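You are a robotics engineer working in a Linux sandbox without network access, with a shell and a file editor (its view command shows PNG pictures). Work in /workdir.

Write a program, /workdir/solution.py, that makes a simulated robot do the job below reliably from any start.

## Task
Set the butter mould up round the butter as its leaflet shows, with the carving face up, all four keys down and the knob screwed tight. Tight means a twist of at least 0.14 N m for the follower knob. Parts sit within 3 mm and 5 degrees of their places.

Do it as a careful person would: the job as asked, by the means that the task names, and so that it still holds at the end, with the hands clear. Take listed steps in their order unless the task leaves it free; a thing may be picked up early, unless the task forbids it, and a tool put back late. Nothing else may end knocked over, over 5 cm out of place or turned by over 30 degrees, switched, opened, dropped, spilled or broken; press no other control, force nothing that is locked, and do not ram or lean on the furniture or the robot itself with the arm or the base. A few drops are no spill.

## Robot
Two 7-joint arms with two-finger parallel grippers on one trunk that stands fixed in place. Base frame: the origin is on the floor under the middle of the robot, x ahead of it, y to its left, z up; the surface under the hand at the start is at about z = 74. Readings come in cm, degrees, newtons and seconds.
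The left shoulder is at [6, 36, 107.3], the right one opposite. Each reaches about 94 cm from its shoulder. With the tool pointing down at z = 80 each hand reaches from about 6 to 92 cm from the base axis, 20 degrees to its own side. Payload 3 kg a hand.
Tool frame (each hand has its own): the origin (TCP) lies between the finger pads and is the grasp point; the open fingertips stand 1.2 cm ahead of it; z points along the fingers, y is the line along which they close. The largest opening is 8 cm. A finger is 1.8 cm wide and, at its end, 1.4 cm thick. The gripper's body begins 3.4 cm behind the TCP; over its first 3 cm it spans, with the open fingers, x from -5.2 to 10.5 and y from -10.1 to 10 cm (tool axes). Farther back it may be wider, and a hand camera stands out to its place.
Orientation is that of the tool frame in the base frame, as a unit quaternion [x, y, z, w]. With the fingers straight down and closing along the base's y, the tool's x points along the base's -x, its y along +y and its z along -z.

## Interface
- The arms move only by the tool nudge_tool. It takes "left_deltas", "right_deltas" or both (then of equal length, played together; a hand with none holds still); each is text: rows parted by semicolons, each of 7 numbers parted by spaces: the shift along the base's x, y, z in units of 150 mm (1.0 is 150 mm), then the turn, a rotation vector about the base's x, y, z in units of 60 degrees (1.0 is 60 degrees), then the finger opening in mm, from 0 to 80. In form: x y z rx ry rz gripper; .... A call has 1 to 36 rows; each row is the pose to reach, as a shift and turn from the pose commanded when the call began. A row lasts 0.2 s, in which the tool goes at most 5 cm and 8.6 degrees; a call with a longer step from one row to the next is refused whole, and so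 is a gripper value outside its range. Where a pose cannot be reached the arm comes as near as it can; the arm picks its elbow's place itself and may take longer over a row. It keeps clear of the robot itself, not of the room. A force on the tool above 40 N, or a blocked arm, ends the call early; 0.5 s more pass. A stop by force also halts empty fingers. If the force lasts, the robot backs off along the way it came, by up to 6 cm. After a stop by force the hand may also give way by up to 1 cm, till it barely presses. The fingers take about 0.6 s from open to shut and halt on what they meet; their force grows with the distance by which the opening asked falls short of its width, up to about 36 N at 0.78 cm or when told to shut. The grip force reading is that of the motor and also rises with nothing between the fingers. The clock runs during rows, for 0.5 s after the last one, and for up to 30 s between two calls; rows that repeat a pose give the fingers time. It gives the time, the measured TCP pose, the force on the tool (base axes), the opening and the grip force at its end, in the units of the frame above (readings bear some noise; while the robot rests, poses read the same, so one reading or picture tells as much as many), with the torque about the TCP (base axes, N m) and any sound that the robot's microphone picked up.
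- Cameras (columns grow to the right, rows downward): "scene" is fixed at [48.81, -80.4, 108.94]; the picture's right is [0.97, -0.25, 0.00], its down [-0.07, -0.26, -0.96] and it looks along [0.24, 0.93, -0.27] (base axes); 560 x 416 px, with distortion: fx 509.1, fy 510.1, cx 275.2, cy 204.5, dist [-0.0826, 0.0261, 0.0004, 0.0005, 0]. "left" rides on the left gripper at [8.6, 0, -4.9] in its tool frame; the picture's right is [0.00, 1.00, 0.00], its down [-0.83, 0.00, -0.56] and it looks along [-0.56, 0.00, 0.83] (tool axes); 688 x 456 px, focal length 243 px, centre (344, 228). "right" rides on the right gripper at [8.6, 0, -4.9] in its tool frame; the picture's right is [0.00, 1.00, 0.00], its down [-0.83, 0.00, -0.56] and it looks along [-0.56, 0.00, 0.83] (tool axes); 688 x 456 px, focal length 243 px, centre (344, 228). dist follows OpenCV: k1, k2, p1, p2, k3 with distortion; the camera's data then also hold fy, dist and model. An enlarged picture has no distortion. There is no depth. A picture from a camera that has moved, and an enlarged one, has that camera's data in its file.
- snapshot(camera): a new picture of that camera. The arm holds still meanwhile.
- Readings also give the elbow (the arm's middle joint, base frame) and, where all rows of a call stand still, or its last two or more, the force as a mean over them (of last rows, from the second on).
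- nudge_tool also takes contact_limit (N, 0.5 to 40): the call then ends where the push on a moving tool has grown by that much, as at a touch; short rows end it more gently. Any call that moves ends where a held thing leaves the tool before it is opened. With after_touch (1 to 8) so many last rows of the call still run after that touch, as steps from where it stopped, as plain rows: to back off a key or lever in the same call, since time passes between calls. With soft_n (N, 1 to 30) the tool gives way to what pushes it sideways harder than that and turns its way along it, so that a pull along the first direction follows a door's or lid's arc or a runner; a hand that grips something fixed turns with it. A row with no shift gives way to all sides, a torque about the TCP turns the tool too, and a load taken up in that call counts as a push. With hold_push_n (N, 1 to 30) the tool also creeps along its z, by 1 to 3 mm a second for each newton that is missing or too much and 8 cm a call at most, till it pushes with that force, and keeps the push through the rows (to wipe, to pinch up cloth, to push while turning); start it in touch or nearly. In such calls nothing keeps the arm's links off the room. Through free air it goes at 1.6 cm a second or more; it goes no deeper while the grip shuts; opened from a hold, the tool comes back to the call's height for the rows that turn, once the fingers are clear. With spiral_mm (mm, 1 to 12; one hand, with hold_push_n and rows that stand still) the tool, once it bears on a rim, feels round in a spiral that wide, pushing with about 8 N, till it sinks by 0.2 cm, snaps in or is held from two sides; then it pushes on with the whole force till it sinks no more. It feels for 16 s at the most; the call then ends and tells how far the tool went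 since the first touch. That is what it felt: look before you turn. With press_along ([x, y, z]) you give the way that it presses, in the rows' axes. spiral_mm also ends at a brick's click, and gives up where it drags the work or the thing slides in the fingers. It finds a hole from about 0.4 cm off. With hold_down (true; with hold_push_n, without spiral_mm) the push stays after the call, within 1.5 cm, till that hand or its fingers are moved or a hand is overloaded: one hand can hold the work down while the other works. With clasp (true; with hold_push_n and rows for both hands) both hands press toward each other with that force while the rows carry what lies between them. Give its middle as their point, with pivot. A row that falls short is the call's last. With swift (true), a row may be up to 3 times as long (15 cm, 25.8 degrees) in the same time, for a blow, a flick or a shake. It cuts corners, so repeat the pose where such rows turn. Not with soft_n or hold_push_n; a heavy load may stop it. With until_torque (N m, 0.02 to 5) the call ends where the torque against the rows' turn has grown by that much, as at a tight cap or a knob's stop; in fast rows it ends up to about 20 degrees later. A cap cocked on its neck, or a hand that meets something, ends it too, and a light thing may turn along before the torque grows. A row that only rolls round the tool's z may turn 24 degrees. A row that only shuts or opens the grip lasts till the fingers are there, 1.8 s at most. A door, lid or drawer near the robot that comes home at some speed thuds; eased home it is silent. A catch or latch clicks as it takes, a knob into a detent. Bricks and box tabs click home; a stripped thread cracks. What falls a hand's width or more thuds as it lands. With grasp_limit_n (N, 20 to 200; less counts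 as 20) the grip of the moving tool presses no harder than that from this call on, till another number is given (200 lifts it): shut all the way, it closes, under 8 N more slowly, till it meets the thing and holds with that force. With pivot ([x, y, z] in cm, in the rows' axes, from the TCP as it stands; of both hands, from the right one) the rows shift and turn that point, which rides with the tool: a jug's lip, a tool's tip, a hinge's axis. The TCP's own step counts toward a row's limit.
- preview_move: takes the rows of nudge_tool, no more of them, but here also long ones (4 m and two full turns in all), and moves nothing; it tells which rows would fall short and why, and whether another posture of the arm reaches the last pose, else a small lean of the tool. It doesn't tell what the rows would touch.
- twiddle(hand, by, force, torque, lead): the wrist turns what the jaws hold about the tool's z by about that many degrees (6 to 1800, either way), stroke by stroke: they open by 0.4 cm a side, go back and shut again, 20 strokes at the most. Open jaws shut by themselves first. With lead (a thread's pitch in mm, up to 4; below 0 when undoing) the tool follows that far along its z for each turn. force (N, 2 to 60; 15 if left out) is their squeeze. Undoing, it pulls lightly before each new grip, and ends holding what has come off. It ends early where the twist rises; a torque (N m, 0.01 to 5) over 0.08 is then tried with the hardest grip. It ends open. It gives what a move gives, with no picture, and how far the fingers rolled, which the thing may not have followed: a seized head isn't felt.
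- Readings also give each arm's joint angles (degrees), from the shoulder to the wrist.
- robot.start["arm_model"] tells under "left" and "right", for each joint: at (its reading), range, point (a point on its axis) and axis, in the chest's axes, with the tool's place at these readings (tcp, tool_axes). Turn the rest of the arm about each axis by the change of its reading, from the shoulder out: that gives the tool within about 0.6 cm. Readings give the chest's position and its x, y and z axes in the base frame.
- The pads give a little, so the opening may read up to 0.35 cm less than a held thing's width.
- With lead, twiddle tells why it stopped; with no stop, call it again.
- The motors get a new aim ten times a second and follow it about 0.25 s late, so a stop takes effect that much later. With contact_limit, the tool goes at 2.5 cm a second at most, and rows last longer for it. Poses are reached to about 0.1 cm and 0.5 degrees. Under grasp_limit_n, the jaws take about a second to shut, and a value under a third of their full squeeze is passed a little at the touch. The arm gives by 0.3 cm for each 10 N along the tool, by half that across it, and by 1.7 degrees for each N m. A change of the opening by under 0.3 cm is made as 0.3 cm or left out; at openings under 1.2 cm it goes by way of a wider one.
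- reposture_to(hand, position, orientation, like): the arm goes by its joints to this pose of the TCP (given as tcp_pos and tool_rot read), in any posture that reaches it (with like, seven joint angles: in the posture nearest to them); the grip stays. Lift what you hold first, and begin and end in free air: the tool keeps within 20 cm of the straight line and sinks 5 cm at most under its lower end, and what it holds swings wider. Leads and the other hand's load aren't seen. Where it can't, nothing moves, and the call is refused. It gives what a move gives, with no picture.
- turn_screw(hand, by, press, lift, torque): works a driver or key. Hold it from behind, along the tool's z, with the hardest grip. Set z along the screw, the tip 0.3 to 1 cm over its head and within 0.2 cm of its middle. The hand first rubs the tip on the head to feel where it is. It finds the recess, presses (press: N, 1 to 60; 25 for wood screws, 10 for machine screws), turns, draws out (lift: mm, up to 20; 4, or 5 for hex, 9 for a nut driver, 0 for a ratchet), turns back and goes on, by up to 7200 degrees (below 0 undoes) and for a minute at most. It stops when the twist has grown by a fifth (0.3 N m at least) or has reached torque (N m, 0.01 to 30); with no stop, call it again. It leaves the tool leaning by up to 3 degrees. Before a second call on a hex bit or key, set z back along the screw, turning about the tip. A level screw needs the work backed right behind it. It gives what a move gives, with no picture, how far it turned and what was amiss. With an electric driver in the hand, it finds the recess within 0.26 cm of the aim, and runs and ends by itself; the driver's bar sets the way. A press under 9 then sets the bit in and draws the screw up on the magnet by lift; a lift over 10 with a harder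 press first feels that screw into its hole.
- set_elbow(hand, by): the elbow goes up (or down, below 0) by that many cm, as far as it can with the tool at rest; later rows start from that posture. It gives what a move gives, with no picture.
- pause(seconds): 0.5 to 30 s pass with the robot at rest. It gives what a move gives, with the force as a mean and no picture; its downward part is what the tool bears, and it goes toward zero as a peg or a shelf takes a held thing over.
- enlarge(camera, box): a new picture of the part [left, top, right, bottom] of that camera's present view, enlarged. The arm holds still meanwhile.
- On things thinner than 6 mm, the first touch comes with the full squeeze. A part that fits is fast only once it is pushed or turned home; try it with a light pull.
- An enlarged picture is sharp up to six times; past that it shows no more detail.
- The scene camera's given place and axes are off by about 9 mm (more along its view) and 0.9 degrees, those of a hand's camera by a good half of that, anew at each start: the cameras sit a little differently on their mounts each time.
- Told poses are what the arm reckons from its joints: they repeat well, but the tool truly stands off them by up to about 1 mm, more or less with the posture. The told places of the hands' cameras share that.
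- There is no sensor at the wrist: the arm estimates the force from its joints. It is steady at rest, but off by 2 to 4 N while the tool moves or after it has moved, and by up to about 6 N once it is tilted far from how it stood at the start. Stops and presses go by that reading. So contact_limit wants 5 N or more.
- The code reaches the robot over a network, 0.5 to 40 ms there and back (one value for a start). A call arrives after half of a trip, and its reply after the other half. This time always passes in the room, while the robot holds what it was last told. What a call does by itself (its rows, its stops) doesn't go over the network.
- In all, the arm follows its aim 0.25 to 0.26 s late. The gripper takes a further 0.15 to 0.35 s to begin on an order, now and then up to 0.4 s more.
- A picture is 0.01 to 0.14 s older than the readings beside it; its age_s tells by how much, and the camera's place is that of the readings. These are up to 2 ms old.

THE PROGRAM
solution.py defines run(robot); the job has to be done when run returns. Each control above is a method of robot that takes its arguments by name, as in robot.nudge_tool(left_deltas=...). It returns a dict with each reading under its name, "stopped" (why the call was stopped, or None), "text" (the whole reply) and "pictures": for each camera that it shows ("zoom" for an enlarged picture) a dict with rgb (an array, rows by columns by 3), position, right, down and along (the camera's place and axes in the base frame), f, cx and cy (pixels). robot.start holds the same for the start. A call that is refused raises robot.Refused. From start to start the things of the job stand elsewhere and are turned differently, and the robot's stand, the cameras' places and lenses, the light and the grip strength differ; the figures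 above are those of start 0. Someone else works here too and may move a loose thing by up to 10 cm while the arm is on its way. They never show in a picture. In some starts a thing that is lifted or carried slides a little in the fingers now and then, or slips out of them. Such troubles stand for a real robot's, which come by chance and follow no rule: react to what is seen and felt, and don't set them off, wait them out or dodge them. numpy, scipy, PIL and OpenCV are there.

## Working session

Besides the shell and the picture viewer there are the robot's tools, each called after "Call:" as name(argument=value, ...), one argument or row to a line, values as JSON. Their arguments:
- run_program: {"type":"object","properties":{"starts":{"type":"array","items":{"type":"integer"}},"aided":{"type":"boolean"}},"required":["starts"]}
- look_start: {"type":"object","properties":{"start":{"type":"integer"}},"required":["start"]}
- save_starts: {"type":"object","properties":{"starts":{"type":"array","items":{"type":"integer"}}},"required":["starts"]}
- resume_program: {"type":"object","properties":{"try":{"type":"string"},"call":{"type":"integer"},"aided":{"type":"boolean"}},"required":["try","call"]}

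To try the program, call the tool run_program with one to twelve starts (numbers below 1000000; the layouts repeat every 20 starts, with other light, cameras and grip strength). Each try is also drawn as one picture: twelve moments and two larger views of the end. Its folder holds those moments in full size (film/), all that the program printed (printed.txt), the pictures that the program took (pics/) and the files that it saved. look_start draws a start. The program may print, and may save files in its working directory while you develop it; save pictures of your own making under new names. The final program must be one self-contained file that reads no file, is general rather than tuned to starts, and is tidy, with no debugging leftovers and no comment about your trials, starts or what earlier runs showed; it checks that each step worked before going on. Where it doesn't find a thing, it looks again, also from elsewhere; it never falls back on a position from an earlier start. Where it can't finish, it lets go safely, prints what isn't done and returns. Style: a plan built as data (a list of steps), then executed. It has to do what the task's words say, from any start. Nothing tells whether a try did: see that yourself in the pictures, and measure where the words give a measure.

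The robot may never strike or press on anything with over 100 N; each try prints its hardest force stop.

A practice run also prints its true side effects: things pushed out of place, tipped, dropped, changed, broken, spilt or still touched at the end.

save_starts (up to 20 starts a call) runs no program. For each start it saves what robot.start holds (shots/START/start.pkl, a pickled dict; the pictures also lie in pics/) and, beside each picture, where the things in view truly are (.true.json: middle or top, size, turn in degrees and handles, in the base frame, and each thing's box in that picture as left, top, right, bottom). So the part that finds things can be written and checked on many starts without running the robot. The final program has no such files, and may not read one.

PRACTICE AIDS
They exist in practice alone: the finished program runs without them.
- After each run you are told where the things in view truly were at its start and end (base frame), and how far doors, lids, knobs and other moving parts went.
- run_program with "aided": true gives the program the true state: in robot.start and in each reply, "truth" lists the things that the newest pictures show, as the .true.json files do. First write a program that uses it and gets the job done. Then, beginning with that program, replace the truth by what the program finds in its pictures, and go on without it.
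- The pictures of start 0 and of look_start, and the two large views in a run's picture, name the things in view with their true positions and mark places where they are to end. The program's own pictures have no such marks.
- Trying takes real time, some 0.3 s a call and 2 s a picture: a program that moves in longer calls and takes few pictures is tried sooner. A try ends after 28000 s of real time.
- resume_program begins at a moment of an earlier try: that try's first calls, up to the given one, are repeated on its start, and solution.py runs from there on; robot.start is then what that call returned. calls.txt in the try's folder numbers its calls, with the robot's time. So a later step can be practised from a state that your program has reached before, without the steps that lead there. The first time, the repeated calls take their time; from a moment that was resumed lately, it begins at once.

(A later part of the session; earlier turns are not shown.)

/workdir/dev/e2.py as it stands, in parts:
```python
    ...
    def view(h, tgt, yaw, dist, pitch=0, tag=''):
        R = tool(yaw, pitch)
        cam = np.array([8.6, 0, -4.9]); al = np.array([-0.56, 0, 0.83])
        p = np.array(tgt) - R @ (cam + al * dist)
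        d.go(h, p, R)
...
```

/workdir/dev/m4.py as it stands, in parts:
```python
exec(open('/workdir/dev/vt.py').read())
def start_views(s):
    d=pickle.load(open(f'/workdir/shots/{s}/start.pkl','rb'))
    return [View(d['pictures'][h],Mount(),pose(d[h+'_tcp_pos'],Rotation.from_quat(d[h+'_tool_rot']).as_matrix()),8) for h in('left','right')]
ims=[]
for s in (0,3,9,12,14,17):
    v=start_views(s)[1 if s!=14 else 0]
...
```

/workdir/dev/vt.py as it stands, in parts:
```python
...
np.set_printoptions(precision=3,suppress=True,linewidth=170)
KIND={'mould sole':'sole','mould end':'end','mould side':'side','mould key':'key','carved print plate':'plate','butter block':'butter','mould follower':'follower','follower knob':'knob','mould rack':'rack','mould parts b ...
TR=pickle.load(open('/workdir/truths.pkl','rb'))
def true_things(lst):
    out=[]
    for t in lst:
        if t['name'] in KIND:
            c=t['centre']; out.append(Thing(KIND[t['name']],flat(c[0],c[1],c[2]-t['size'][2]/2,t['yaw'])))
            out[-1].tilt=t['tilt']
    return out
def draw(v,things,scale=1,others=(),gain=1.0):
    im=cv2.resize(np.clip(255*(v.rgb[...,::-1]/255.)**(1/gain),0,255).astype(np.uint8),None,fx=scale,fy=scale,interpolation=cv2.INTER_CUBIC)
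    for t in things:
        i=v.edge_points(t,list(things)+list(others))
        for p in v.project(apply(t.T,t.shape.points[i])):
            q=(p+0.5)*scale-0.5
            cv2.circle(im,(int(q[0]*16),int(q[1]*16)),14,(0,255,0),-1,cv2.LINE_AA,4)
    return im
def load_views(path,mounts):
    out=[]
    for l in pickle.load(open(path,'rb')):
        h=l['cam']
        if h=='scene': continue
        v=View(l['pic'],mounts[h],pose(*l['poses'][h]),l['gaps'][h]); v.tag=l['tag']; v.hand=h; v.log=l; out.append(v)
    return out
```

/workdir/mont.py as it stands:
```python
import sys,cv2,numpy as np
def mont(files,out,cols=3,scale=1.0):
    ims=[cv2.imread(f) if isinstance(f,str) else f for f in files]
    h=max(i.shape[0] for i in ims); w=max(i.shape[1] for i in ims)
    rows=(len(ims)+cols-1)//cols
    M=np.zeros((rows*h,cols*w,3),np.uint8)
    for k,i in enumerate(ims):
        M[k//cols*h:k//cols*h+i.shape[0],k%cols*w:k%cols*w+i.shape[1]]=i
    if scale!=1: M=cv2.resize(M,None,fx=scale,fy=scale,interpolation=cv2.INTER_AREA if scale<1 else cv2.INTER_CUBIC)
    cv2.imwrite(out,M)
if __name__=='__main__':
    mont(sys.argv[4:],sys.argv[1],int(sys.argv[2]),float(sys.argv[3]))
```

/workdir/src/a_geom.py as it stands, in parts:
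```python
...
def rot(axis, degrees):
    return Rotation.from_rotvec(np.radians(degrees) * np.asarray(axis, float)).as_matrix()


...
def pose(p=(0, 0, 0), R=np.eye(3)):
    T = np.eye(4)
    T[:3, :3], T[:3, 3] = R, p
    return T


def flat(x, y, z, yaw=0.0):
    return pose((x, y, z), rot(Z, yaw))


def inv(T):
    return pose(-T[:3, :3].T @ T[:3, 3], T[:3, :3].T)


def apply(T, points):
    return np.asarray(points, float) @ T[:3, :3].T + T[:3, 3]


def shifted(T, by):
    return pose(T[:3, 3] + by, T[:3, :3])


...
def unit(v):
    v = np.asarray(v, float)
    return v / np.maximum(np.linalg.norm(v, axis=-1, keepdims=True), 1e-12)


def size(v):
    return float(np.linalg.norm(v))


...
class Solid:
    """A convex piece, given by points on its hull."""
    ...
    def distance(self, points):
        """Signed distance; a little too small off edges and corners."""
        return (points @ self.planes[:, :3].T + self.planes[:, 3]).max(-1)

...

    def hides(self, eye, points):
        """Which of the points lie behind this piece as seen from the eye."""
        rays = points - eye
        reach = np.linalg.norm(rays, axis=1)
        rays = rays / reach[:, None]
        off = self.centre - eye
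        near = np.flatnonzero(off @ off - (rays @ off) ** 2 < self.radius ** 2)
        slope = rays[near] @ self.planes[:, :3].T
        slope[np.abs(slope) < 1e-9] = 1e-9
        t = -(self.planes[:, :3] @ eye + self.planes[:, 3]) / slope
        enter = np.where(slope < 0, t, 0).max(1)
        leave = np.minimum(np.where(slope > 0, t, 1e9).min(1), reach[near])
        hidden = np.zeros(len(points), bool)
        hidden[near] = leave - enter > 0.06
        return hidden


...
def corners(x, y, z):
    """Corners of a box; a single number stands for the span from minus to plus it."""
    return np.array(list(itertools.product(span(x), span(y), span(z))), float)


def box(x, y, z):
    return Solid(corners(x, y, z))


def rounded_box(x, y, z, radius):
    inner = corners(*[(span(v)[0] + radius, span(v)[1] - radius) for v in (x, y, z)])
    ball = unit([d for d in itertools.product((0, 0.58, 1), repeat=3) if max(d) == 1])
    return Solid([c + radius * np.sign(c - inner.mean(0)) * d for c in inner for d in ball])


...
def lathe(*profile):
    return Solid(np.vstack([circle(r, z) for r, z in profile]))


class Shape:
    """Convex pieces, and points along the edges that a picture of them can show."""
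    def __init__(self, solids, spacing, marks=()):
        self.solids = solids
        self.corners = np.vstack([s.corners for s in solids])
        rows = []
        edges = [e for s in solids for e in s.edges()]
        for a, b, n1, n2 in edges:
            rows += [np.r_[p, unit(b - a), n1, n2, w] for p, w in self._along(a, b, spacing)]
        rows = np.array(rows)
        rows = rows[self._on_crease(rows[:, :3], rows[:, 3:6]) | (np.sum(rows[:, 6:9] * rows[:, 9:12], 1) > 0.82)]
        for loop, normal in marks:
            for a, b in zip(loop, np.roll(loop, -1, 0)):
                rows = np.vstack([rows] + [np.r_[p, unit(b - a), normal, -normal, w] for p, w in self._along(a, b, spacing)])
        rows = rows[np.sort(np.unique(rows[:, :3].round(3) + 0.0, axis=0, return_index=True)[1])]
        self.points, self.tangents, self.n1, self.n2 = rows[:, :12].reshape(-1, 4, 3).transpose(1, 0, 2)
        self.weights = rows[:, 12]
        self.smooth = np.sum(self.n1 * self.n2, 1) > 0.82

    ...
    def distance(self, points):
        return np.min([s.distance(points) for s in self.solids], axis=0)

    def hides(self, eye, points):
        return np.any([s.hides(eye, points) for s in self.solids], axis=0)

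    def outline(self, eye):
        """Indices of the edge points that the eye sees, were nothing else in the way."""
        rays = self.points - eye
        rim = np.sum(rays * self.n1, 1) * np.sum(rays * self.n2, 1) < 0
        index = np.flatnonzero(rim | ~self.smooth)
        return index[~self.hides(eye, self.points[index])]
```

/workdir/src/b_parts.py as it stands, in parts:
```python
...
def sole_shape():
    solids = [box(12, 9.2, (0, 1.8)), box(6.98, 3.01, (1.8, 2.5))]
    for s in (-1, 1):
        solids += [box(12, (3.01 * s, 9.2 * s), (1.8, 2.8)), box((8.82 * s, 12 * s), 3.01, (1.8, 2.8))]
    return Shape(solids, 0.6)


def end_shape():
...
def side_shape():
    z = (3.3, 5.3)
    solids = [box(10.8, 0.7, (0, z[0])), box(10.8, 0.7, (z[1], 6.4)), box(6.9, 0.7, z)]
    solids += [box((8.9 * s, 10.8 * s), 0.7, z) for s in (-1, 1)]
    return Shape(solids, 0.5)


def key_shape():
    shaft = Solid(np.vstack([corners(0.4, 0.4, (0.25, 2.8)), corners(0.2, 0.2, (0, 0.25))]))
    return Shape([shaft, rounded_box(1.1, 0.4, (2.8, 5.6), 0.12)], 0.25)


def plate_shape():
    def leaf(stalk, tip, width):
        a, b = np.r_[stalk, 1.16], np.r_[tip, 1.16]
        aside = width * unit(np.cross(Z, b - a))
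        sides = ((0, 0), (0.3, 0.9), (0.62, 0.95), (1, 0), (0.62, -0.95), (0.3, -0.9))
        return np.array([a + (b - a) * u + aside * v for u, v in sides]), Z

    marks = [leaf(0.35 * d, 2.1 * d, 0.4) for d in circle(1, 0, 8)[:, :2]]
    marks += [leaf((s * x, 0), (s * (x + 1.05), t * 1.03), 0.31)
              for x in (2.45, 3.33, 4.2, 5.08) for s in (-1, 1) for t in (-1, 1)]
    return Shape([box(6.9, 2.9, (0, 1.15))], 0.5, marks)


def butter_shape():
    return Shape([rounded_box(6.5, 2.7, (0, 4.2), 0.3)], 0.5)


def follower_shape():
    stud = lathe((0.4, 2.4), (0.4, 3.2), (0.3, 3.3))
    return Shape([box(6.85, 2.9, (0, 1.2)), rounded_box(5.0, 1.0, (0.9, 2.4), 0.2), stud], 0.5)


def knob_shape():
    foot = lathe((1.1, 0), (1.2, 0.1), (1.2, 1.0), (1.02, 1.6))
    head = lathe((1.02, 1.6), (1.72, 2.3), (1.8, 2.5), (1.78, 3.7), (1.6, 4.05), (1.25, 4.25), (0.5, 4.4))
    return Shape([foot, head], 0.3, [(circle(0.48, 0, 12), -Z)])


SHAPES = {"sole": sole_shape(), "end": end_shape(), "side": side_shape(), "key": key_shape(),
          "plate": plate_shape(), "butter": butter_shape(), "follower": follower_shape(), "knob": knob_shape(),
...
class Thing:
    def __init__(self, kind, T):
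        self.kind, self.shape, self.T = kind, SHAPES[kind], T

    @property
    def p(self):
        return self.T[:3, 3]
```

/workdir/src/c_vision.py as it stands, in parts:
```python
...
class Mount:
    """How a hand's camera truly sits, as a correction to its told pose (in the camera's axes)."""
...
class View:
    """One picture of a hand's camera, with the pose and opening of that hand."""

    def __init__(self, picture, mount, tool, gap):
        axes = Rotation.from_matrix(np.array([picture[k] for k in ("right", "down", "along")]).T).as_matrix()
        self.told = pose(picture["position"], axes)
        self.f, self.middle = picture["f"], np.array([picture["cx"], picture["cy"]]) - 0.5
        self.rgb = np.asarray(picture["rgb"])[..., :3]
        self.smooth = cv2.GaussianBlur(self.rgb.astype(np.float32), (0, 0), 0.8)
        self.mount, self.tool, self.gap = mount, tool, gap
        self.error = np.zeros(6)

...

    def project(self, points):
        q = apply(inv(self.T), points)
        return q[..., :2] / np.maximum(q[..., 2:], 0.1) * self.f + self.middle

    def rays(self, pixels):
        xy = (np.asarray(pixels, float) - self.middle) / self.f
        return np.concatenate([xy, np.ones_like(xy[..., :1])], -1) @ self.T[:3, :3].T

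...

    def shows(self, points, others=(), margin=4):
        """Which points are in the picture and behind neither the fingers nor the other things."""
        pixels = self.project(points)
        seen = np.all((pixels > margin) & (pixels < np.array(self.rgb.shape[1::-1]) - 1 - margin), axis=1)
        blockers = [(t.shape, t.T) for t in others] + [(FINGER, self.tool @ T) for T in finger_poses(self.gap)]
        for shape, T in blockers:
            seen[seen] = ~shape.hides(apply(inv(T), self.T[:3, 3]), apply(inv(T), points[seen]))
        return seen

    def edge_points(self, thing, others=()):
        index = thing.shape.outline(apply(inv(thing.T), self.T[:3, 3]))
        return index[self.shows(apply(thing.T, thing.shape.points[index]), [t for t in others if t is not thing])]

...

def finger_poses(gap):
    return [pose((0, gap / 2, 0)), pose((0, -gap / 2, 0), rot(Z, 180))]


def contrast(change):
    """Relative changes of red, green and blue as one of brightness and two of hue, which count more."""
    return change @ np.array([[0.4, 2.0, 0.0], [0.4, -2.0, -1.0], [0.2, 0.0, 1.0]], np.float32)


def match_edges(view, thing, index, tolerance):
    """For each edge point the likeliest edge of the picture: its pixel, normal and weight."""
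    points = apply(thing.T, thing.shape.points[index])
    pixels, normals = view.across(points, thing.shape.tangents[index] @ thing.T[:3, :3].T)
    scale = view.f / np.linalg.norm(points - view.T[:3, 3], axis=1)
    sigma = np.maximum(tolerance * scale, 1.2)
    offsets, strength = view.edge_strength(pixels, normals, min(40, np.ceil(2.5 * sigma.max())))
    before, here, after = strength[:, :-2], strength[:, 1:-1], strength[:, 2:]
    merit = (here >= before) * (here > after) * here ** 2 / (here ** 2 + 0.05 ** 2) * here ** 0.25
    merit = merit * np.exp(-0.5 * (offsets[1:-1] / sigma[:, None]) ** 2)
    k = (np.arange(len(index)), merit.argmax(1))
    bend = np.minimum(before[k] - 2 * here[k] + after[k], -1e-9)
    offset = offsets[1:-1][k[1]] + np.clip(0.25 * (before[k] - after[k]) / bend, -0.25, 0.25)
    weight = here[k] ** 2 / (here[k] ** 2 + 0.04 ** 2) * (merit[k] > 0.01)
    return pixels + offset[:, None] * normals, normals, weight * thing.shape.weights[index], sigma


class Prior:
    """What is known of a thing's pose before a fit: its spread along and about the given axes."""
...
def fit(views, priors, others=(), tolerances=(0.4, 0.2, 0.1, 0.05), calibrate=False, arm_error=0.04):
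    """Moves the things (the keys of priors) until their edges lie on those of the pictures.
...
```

View /workdir/v/a.png

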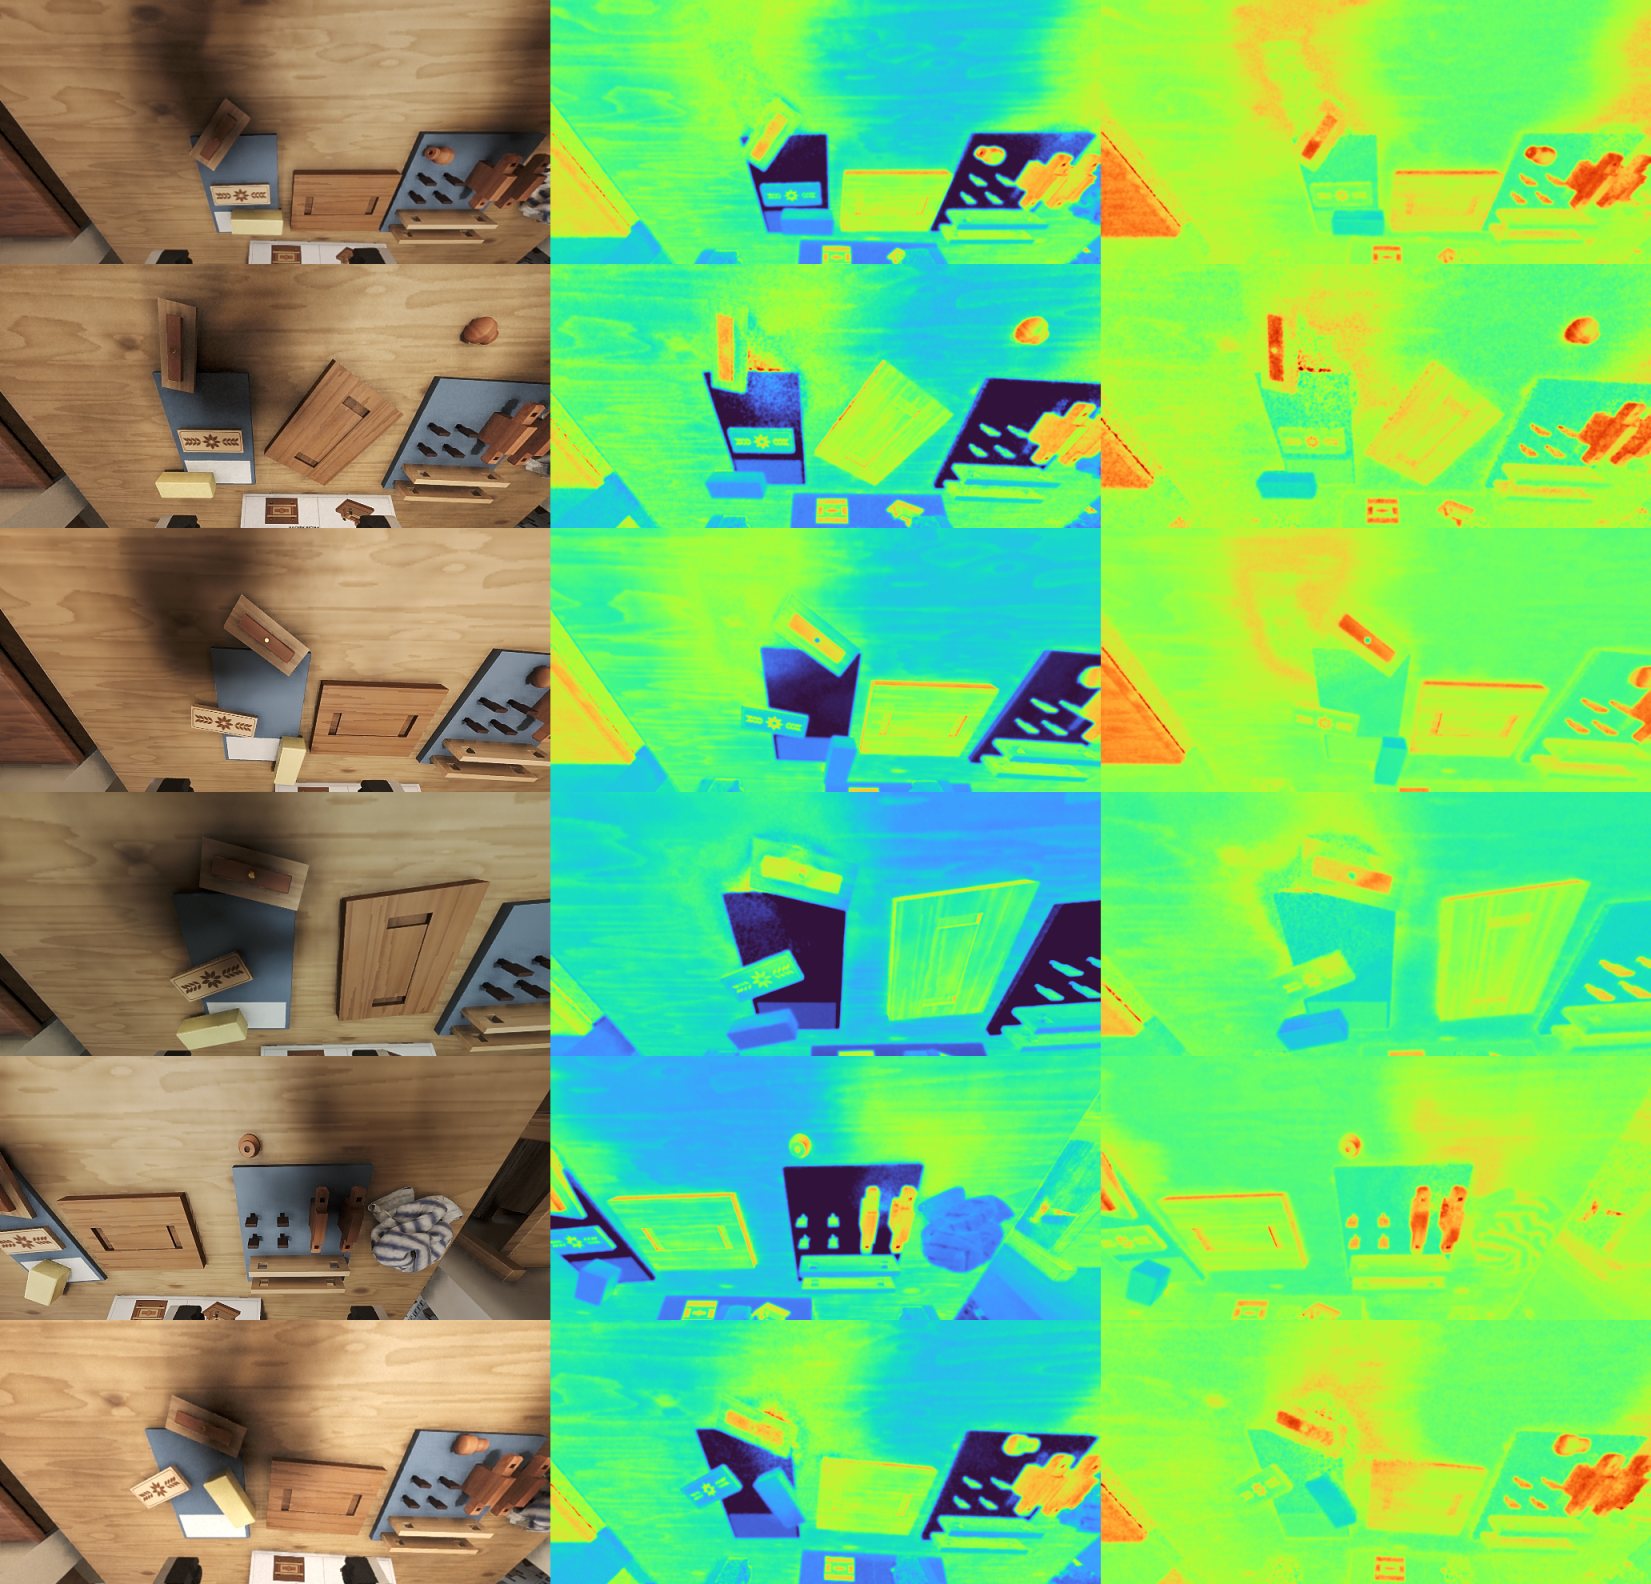

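```bash
cd /workdir
python3 - <<'E'
s=open('src/a_geom.py').read()
s=s.replace('''    def hides(self, eye, points):
        """Which of the points lie behind this piece as seen from the eye."""''','''    def hides(self, eye, points, margin):
        """Which of the points lie behind this piece, grown by the margin, as seen from the eye."""''')
s=s.replace("(rays @ off) ** 2 < self.radius ** 2)","(rays @ off) ** 2 < (self.radius + 2 * margin) ** 2)")
s=s.replace("t = -(self.planes[:, :3] @ eye + self.planes[:, 3]) / slope","t = (margin - self.planes[:, :3] @ eye - self.planes[:, 3]) / slope")
s=s.replace('''    def hides(self, eye, points):
        return np.any([s.hides(eye, points) for s in self.solids], axis=0)''','''    def hides(self, eye, points, margin=0.0):
        return np.any([s.hides(eye, points, margin) for s in self.solids], axis=0)''')
s=s.replace('''        self.corners = np.vstack([s.corners for s in solids])
''','''        self.corners = np.vstack([s.corners for s in solids])
        self.centre = (self.corners.min(0) + self.corners.max(0)) / 2
        self.radius = np.linalg.norm(self.corners - self.centre, axis=1).max()
''')
s+='''

def clearance(these, those, enough=3.0):
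    """The gap between two lists of (shape, pose), up to enough; below zero where they overlap."""
    gap = enough
    for (a, A), (b, B) in itertools.product(these, those):
        if size(apply(A, a.centre) - apply(B, b.centre)) - a.radius - b.radius < gap:
            for first, second, T in ((a, b, inv(B) @ A), (b, a, inv(A) @ B)):
                points = apply(T, first.points)
                points = points[np.linalg.norm(points - second.centre, axis=1) < second.radius + gap]
                gap = min(gap, second.distance(points).min(initial=gap))
    return gap
'''
open('src/a_geom.py','w').write(s)
s=open('src/b_parts.py').read()
s=s[:s.index('SHAPES = ')]
s=s.replace("Shape([box(6.9, 2.9, (0, 1.15))], 0.5, marks)","Shape([box(6.9, 2.9, (0, 1.14))], 0.5, marks)").replace("np.r_[stalk, 1.16], np.r_[tip, 1.16]","np.r_[stalk, 1.15], np.r_[tip, 1.15]")
s=s.replace("rounded_box(5.0, 1.0, (0.9, 2.4), 0.2)","rounded_box(5.0, 1.0, (0.9, 2.55), 0.15)").replace("lathe((0.4, 2.4), (0.4, 3.2)","lathe((0.4, 2.55), (0.4, 3.2)")
s+='''def leaflet_shape():
    return Shape([Solid(np.vstack([corners(21, (0, 0.3), (0, 0.05)), corners(21, (13.4, 13.7), (26.45, 26.5))]))], 1.0)


UPRIGHT = np.eye(3)


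class Kind:
    """What a sort of thing is like: its shape, the hue that sets it off, and how it may lie."""

    def __init__(self, shape, hue, contrast, patch=None, rests=(), headings=180):
        self.shape, self.hue, self.contrast = shape, hue, contrast
        self.patch = shape.corners if patch is None else patch
        self.rests = [(UPRIGHT, headings)] + list(rests)


KINDS = {
    "sole": Kind(sole_shape(), "red", 0.08),
    "rack": Kind(Shape([box(12.5, 14.5, (0, 1.8))], 0.8), "blue", 0.3),
    "board": Kind(Shape([box(9, 14.5, (0, 1.2))], 0.8), "blue", 0.3),
    "leaflet": Kind(leaflet_shape(), "white", 0.2, corners(21, (0, 4), (0, 8)), headings=360),
    "end": Kind(end_shape(), "red", 0.15, corners(0.9, 3, (0, 7.4)), [(rot(Y, 90), 360)]),
    "side": Kind(side_shape(), "red", np.inf, rests=[(rot(X, 90), 360)]),
    "key": Kind(key_shape(), "dark", 0.6, corners(1.1, 0.4, (2.8, 5.6)), [(rot(X, 90), 360)]),
    "plate": Kind(plate_shape(), "dark", 0.25, corners(6, 1, 1.15 + np.array([0, 0.01]))),
    "butter": Kind(butter_shape(), "yellow", 0.2),
    "follower": Kind(follower_shape(), "red", 0.12, corners(5, 1, (1.2, 2.55))),
    "knob": Kind(knob_shape(), "red", 0.15, rests=[(rot(X, 85), 360), (rot(X, 180), 1)], headings=1),
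}

# Where the parts stand in their rack, and where they belong on the sole.
RACK_SLOTS = {"end": [flat(x, -5.5, 0.8) for x in (-3, -9)],
              "side": [flat(0, y, 0.8) for y in (6.5, 12)],
              "key": [flat(x, y, 0.4) for y in (-5, 0) for x in (9.5, 3.5)]}
PLACES = {"end": [flat(x, 0, 1.8) for x in (-7.9, 7.9)],
          "plate": [flat(0, 0, 2.5)],
          "butter": [flat(0, 0, 3.7)],
          "side": [flat(0, y, 2.8) for y in (-3.72, 3.72)],
          "key": [flat(x, y, 5.2) for x in (-7.9, 7.9) for y in (-4.89, 4.89)],
          "follower": [flat(0, 0, 7.9)],
          "knob": [flat(0, 0, 10.45)]}


class Thing:
    def __init__(self, kind, T):
        self.kind, self.shape, self.T = kind, KINDS[kind].shape, T

    @property
    def p(self):
        return self.T[:3, 3]

    @property
    def centre(self):
        return apply(self.T, self.shape.centre)


def bodies(things):
    return [(t.shape, t.T) for t in things]


# ---------------------------------------------------------------- the gripper, in its tool frame

FINGER = Shape([Solid(np.vstack([corners(0.9, (0, 1.5), (-0.7, 0.9)), corners(0.6, (0, 1.5), (0.9, 1.2))])),
                Solid(np.vstack([corners(0.9, (0.9, 1.5), (-0.8, -0.7)), corners(1.1, (1.6, 2.7), (-3.0, -2.5))])),
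                box(1.1, (0.2, 2.7), (-3.5, -2.9))], 0.5)
PALM = Shape([box(2.4, 10.2, (-12, -3.4)), box((-5.2, -2.4), 1.8, (-8.8, -4.8)), lathe((5, -26), (5, -10.5))], 0.8)
CAMERA = Shape([Solid([(x, y, z) for y in (-1.5, 1.5) for x, z in ((9.7, -4.5), (11.5, -7.2), (7.2, -6.3), (3, -11))])], 0.8)


def fingers(tool, gap):
    return [(FINGER, tool @ pose((0, s * gap / 2, 0), rot(Z, 90 - 90 * s))) for s in (1, -1)]


def gripper(tool, gap):
    return fingers(tool, gap) + [(PALM, tool), (CAMERA, tool)]
'''
open('src/b_parts.py','w').write(s)
s=open('src/c_vision.py').read()
s=s.replace('''    def __init__(self, picture, mount, tool, gap):''','''    def __init__(self, picture, mount, blockers):''')
s=s.replace('''"""One picture of a hand's camera, with the pose and opening of that hand."""''','''"""One picture of a hand's camera; the blockers are the robot's own parts that may be in it."""''')
s=s.replace("self.mount, self.tool, self.gap = mount, tool, gap","self.mount, self.blockers = mount, blockers")
s=s.replace('''        blockers = [(t.shape, t.T) for t in others] + [(FINGER, self.tool @ T) for T in finger_poses(self.gap)]
        for shape, T in blockers:
            seen[seen] = ~shape.hides(apply(inv(T), self.T[:3, 3]), apply(inv(T), points[seen]))
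        return seen
''','''        for blockers, grown in ((bodies(others), 0.0), (self.blockers, 0.15)):
            for shape, T in blockers:
                seen[seen] = ~shape.hides(apply(inv(T), self.eye), apply(inv(T), points[seen]), grown)
        return seen
''')
s=s.replace('''    def project(self, points):''','''    @property
    def eye(self):
        return self.T[:3, 3]

    def project(self, points):''')
s=s[:s.index("    def rays(self")]+s[s.index("    def shows("):]
s=s.replace("apply(inv(thing.T), self.T[:3, 3])","apply(inv(thing.T), self.eye)").replace("points - view.T[:3, 3]","points - view.eye")
s=s.replace('''def finger_poses(gap):
    return [pose((0, gap / 2, 0)), pose((0, -gap / 2, 0), rot(Z, 180))]


''','')
s+='''

def hue_of(rgb, name):
    r, g, b = np.moveaxis(np.log(rgb + 4), -1, 0)
    return {"red": r - g - 0.6 * (g - b), "yellow": g - b - 1.6 * np.maximum(r - g, 0), "dark": -g,
            "blue": np.clip(b - r, -0.3, 0.2), "white": -np.clip(np.abs(r - b), 0.1, 0.5)}[name]


def onto_level(points, eye, z):
    """Where the rays from the eye through the points meet the level z."""
    return eye + (points - eye) * ((z - eye[2]) / np.minimum(points[..., 2:] - eye[2], -0.1))


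def patch_probes(kind, T, eye):
    """Points that the eye sees within the thing's coloured patch, and points just around it."""
    patch = apply(T, KINDS[kind].patch)
    ring = onto_level(patch, eye, patch[:, 2].mean())
    ring = ring[ConvexHull(ring[:, :2], qhull_options="QJ").vertices]
    ring = np.vstack([ring, ring[:1]])
    run = np.r_[0, np.cumsum(np.linalg.norm(np.diff(ring, axis=0), axis=1))]
    ring = np.array([np.interp(np.linspace(0, run[-1], 16, endpoint=False), run, c) for c in ring.T]).T
    outward = unit(np.cross(np.roll(ring, -1, 0) - np.roll(ring, 1, 0), Z))
    return ring + (ring.mean(0) - ring) * np.tile([0.3, 0.6], 8)[:, None], ring + 0.8 * outward


def hue_merit(view, thing):
    """From -1 to 1: how well the thing's hue stands out from what lies around it."""
    kind, levels = KINDS[thing.kind], []
    for points in patch_probes(thing.kind, thing.T, view.eye):
        u, v = view.project(points[view.shows(points)]).round().astype(int).T
        if len(u) < 4:
            return 0.0
        levels.append(hue_of(view.smooth[v, u], kind.hue).mean())
    return float(np.clip((levels[0] - levels[1]) / kind.contrast, -1, 1))


class Overhead:
    """A view redrawn as a map of a square of the table, in which a shape can be slid about."""

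    CELL, STRIDE, DIRECTIONS = 0.2, 0.4, 12

    def __init__(self, view, middle, reach, margin):
        self.eye, self.middle = view.eye, np.asarray(middle, float)
        self.shifts = np.arange(-reach, reach + 0.01, self.STRIDE)
        self.half = reach + margin
        ticks = np.arange(-self.half, self.half, self.CELL)
        grid = self.middle + ticks[:, None, None] * X + ticks[None, :, None] * Y
        pixels = view.project(grid).astype(np.float32)
        detail = max(0.8, 0.4 * self.CELL * view.f / size(self.middle - self.eye))
        picture = cv2.GaussianBlur(view.rgb.astype(np.float32), (0, 0), detail)
        self.rgb = cv2.remap(picture, pixels[..., 0], pixels[..., 1], cv2.INTER_LINEAR, borderMode=cv2.BORDER_REPLICATE)
        coarse = grid[::3, ::3]
        seen = view.shows(coarse.reshape(-1, 3)).reshape(coarse.shape[:2])
        self.seen = seen.repeat(3, 0).repeat(3, 1)[:len(ticks), :len(ticks)]
        level = cv2.blur(self.rgb, (5, 5)) + 12
        dx, dy = [contrast(np.gradient(self.rgb, axis=k) / level) for k in (0, 1)]
        angles = np.arange(self.DIRECTIONS) * np.pi / self.DIRECTIONS
        change = np.array([np.linalg.norm(dx * float(np.cos(a)) + dy * float(np.sin(a)), axis=-1) for a in angles])
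        change = np.maximum(change - 1.5 * np.roll(change, self.DIRECTIONS // 2, 0), 0)
        self.edges = np.array([np.where(self.seen, cv2.blur(cv2.dilate(c / (c + 0.05), np.ones((3, 3))), (3, 3)), 0.2)
                               for c in change], np.float32)

    def gather(self, maps, which, points):
        """The mean of the maps at the points, for every shift of the points."""
        scale = (self.middle[2] - self.eye[2]) / np.minimum(points[:, 2:] - self.eye[2], -0.1)
        i, j = [np.clip((self.eye[k] + (points[:, k:k + 1] + self.shifts - self.eye[k]) * scale - self.middle[k] + self.half)
                        / self.CELL + 0.5, 0, maps.shape[1] - 1).astype(int) for k in (0, 1)]
        return sum(maps[w][a][:, b] for w, a, b in zip(which, i, j)) / len(points)

    def candidates(self, name, rests):
        """Yields a score and a pose for the best places of that kind of thing, standing on the map's level."""
        kind, shape = KINDS[name], KINDS[name].shape
        hue = hue_of(self.rgb, kind.hue)
        hue = np.where(self.seen, hue, np.median(hue))[None]
        for rest, headings in rests:
            best, best_pose = np.full((len(self.shifts),) * 2, -9.0), {}
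            poses = []
            for yaw in np.arange(0, headings, np.clip(45 / shape.radius, 3, 15)):
                R = rot(Z, yaw) @ rest
                T = pose(self.middle - np.r_[(R @ shape.centre)[:2], (shape.corners @ R[2]).min()], R)
                index = shape.outline(apply(inv(T), self.eye))
                share = np.cumsum(shape.weights[index])
                index = index[np.searchsorted(share, np.linspace(0, share[-1], 70, endpoint=False))]
                points = apply(T, shape.points[index])
                along = onto_level(points + 0.01 * shape.tangents[index] @ R.T, self.eye, 0) - onto_level(points, self.eye, 0)
                direction = np.round(np.arctan2(along[:, 0], -along[:, 1]) * self.DIRECTIONS / np.pi).astype(int)
                inside, around = [self.gather(hue, [0] * 16, p) for p in patch_probes(name, T, self.eye)]
                score = self.gather(self.edges, direction % self.DIRECTIONS, points)
                poses.append((T, score + 0.25 * np.clip((inside - around) / kind.contrast, -1, 1)))
            scores = np.array([score for _, score in poses])
            best = scores.max(0)
            for i, j in np.argwhere(best == cv2.dilate(best, np.ones((5, 5)))):
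                yield best[i, j], shifted(poses[scores[:, i, j].argmax()][0], (self.shifts[i], self.shifts[j], 0))


def settle(views, thing, others, tilt=8.0, height=1.0):
    """Fits a roughly placed thing; returns how sure it is that it lies there (about 0 to 1)."""
    prior = Prior(thing.T, (1.5, 1.5, height), (tilt, tilt, 15))
    share, count = fit(views, {thing: prior}, others, (0.7, 0.4, 0.2, 0.1, 0.05))[thing]
    hue = np.mean([hue_merit(v, thing) for v in views]) if np.isfinite(KINDS[thing.kind].contrast) else 0.7
    return 0.75 * share * min(1.0, count / 20) + 0.25 * hue


def search(view, name, middles, reach, others, rests=None, tries=6):
    """The likeliest thing of that kind within reach of any of the middles, and how sure that is."""
    kind, found = KINDS[name], []
    for middle in middles:
        overhead = Overhead(view, middle, reach, kind.shape.radius + 4)
        if overhead.seen.mean() > 0.05:
            found += overhead.candidates(name, rests or kind.rests)
    results, twins = [], [t for t in others if t.kind == name]
    for _, T in sorted(found, key=lambda c: -c[0]):
        thing = Thing(name, T)
        if len(results) < tries and all(size(thing.centre - t.centre) > 2 for t in twins):
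            lies_flat = name in ("sole", "rack", "board", "leaflet")
            sureness = settle([view], thing, others, *((0.2, 0.5) if lies_flat else ()))
            if all(size(thing.centre - t.centre) > 1 for t in twins):
                results.append((sureness, thing))
    return max(results, key=lambda r: r[0], default=(0.0, None)) + (results,)
'''
s=s.replace('''            best, best_pose = np.full((len(self.shifts),) * 2, -9.0), {}
''','')
open('src/c_vision.py','w').write(s)
s=open('dev/vt.py').read()
s=s.replace("View(l['pic'],mounts[h],pose(*l['poses'][h]),l['gaps'][h])","View(l['pic'],mounts[h],fingers(pose(*l['poses'][h]),l['gaps'][h]))")
s=s.replace("'mould parts board':'board'}","'mould parts board':'board','mould leaflet':'leaflet'}")
s+='''
def start_views(s):
    d=pickle.load(open(f'/workdir/shots/{s}/start.pkl','rb'))
    return [View(d['pictures'][h],Mount(),fingers(pose(d[h+'_tcp_pos'],Rotation.from_quat(d[h+'_tool_rot']).as_matrix()),8)) for h in('left','right')]
'''
open('dev/vt.py','w').write(s)
E
cat > dev/t1.py <<'E'
exec(open('/workdir/dev/vt.py').read())
ims=[]
for s in map(int,sys.argv[1:]):
    V=start_views(s); th=[]; t0=time.time(); out=[]
    tt=true_things(TR[s])
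    for name,vi in (('rack',0),('board',1),('sole',1),('leaflet',1),('plate',1),('butter',1),('follower',1),('knob',0)):
        if s in (9,12) and name=='rack': vi=1
        mids=[(x,y,74 if name in('rack','board','sole','leaflet') else 75) for x in ((53,79) if name!='leaflet' else (100,)) for y in ((-39,-13,13) if vi else (13,39))]
        su,t,res=search(V[vi],name,mids,13,[])
        th.append(t)
        tr=[x for x in tt if x.kind==name]
        other=max([r[0] for r in res if size(r[1].centre-t.centre)>2],default=0)
        rank=[size(r[1].centre-t.centre)<1 for r in res].index(True)
        out.append('%s %.2f/%.2f#%d e%.1f'%(name[:4],su,other,rank,size(t.centre-tr[0].centre) if tr else -1))
    print(s,'%.0fs'%(time.time()-t0),' | '.join(out),flush=True)
    ims.append(draw(V[1],th,1))
mont(ims[:6],'v/a%s.png'%sys.argv[1],3,0.9)
E
export OMP_NUM_THREADS=1 OPENBLAS_NUM_THREADS=1; (python3 dev/t1.py 0 1 2 3 4 5 6 7 8 9 > /tmp/o1 2>&1 & python3 dev/t1.py 10 11 12 13 14 15 16 17 18 19 > /tmp/o2 2>&1; wait); cat /tmp/o1 /tmp/o2
```

```text
0 15s rack 0.82/0.75#0 e0.6 | boar 0.69/0.62#0 e47.1 | sole 0.83/0.67#0 e0.6 | leaf 0.55/0.36#2 e-1.0 | plat 0.90/0.59#0 e0.6 | butt 0.95/0.56#0 e0.4 | foll 0.83/0.66#0 e0.8 | knob 0.95/0.67#0 e0.6
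1 15s rack 0.79/0.74#0 e0.6 | boar 0.81/0.72#0 e0.8 | sole 0.72/0.47#0 e1.0 | leaf 0.22/0.17#4 e-1.0 | plat 0.92/0.72#0 e0.8 | butt 0.87/0.68#0 e0.9 | foll 0.85/0.66#0 e0.9 | knob 0.89/0.70#0 e0.3
2 14s rack 0.79/0.77#0 e0.5 | boar 0.80/0.64#0 e0.9 | sole 0.75/0.54#0 e0.9 | leaf 0.28/0.26#4 e-1.0 | plat 0.93/0.60#0 e0.7 | butt 0.95/0.52#0 e1.1 | foll 0.78/0.67#0 e0.6 | knob 0.92/0.73#0 e1.1
3 13s rack 0.79/0.68#0 e0.5 | boar 0.83/0.66#0 e0.3 | sole 0.87/0.61#0 e0.5 | leaf 0.52/0.49#5 e-1.0 | plat 0.94/0.75#0 e0.5 | butt 0.96/0.65#0 e0.6 | foll 0.89/0.70#0 e0.5 | knob 0.86/0.78#0 e0.8
4 16s rack 0.83/0.79#0 e0.7 | boar 0.73/0.62#0 e0.8 | sole 0.86/0.65#0 e0.7 | leaf 0.90/0.47#3 e-1.0 | plat 0.95/0.73#0 e0.8 | butt 0.93/0.58#0 e0.7 | foll 0.90/0.62#0 e0.8 | knob 0.88/0.74#0 e0.9
5 16s rack 0.79/0.75#3 e2.0 | boar 0.77/0.66#0 e54.3 | sole 0.77/0.53#0 e0.9 | leaf 0.69/0.45#5 e-1.0 | plat 0.83/0.63#0 e0.3 | butt 0.94/0.73#0 e1.1 | foll 0.83/0.65#0 e0.5 | knob 0.97/0.74#0 e1.1
6 15s rack 0.81/0.79#0 e0.6 | boar 0.90/0.90#4 e10.2 | sole 0.86/0.55#0 e0.8 | leaf 0.77/0.44#0 e-1.0 | plat 0.92/0.74#0 e0.9 | butt 0.91/0.58#0 e1.1 | foll 0.70/0.66#0 e18.7 | knob 0.96/0.84#0 e0.6
7 15s rack 0.79/0.78#0 e0.6 | boar 0.76/0.59#1 e1.4 | sole 0.65/0.55#0 e1.3 | leaf 0.44/0.43#4 e-1.0 | plat 0.91/0.65#0 e1.1 | butt 0.93/0.50#0 e1.5 | foll 0.88/0.68#0 e0.9 | knob 0.93/0.81#0 e0.5
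8 16s rack 0.76/0.70#0 e0.4 | boar 0.76/0.75#0 e51.1 | sole 0.80/0.53#0 e0.5 | leaf 0.79/0.50#0 e-1.0 | plat 0.78/0.56#0 e1.1 | butt 0.89/0.61#0 e1.0 | foll 0.76/0.58#0 e0.6 | knob 0.90/0.73#0 e0.6
9 17s rack 0.65/0.49#1 e-1.0 | boar 0.73/0.61#0 e0.5 | sole 0.88/0.65#0 e0.5 | leaf 0.39/0.29#5 e-1.0 | plat 0.93/0.66#0 e0.7 | butt 0.86/0.58#0 e0.5 | foll 0.93/0.74#0 e0.8 | knob 0.90/0.75#0 e2.6
10 15s rack 0.89/0.77#0 e0.9 | boar 0.81/0.62#0 e0.6 | sole 0.78/0.57#0 e0.8 | leaf 0.80/0.72#0 e-1.0 | plat 0.89/0.61#0 e0.6 | butt 0.89/0.49#0 e0.6 | foll 0.88/0.61#0 e0.9 | knob 0.98/0.68#0 e0.8
11 15s rack 0.77/0.76#0 e0.7 | boar 0.82/0.67#0 e-1.0 | sole 0.76/0.65#0 e1.1 | leaf 0.58/0.56#3 e-1.0 | plat 0.86/0.68#0 e1.1 | butt 0.88/0.71#0 e1.6 | foll 0.92/0.65#0 e1.0 | knob 0.77/0.69#1 e14.0
12 15s rack 0.54/0.49#0 e-1.0 | boar 0.74/0.62#0 e0.6 | sole 0.85/0.59#0 e0.5 | leaf 0.41/0.34#5 e-1.0 | plat 0.93/0.61#0 e0.7 | butt 0.95/0.51#0 e1.0 | foll 0.85/0.64#0 e0.7 | knob 0.75/0.68#1 e1.0
13 13s rack 0.79/0.63#2 e0.4 | boar 0.90/0.85#2 e8.1 | sole 0.82/0.56#0 e0.7 | leaf 0.49/0.43#1 e-1.0 | plat 0.98/0.67#0 e0.6 | butt 0.97/0.78#0 e0.6 | foll 0.72/0.59#0 e16.9 | knob 0.74/0.72#5 e26.6
14 15s rack 0.74/0.74#1 e2.8 | boar 0.73/0.70#1 e0.6 | sole 0.86/0.48#0 e0.4 | leaf 0.43/0.31#5 e-1.0 | plat 0.93/0.74#0 e0.3 | butt 0.89/0.60#0 e1.0 | foll 0.91/0.74#0 e0.3 | knob 0.91/0.69#0 e0.3
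15 17s rack 0.76/0.60#0 e1.2 | boar 0.75/0.74#0 e49.8 | sole 0.86/0.63#0 e0.7 | leaf 0.58/0.49#2 e-1.0 | plat 0.85/0.64#0 e0.8 | butt 0.78/0.65#0 e0.5 | foll 0.82/0.60#0 e1.0 | knob 0.92/0.68#0 e0.6
16 16s rack 0.80/0.73#0 e0.8 | boar 0.71/0.66#1 e1.0 | sole 0.78/0.51#0 e0.9 | leaf 0.88/0.30#0 e8.9 | plat 0.93/0.57#0 e0.8 | butt 0.94/0.46#0 e1.2 | foll 0.77/0.64#0 e0.9 | knob 0.88/0.78#0 e0.4
17 15s rack 0.81/0.81#1 e0.7 | boar 0.70/0.63#0 e50.9 | sole 0.80/0.57#0 e1.2 | leaf 0.43/0.26#5 e-1.0 | plat 0.76/0.66#0 e0.2 | butt 0.89/0.55#0 e0.9 | foll 0.92/0.71#0 e0.5 | knob 0.90/0.63#0 e0.8
18 16s rack 0.84/0.80#1 e0.9 | boar 0.68/0.64#0 e1.2 | sole 0.84/0.58#0 e1.2 | leaf 0.81/0.46#0 e-1.0 | plat 0.92/0.67#0 e1.1 | butt 0.94/0.59#0 e1.2 | foll 0.90/0.61#0 e1.1 | knob 0.95/0.72#0 e1.2
19 13s rack 0.91/0.89#1 e2.8 | boar 0.84/0.72#0 e8.7 | sole 0.77/0.46#0 e1.0 | leaf 0.68/0.53#0 e9.4 | plat 0.97/0.65#0 e0.7 | butt 0.89/0.64#0 e0.4 | foll 0.96/0.63#0 e0.9 | knob 0.96/0.81#0 e0.9
```

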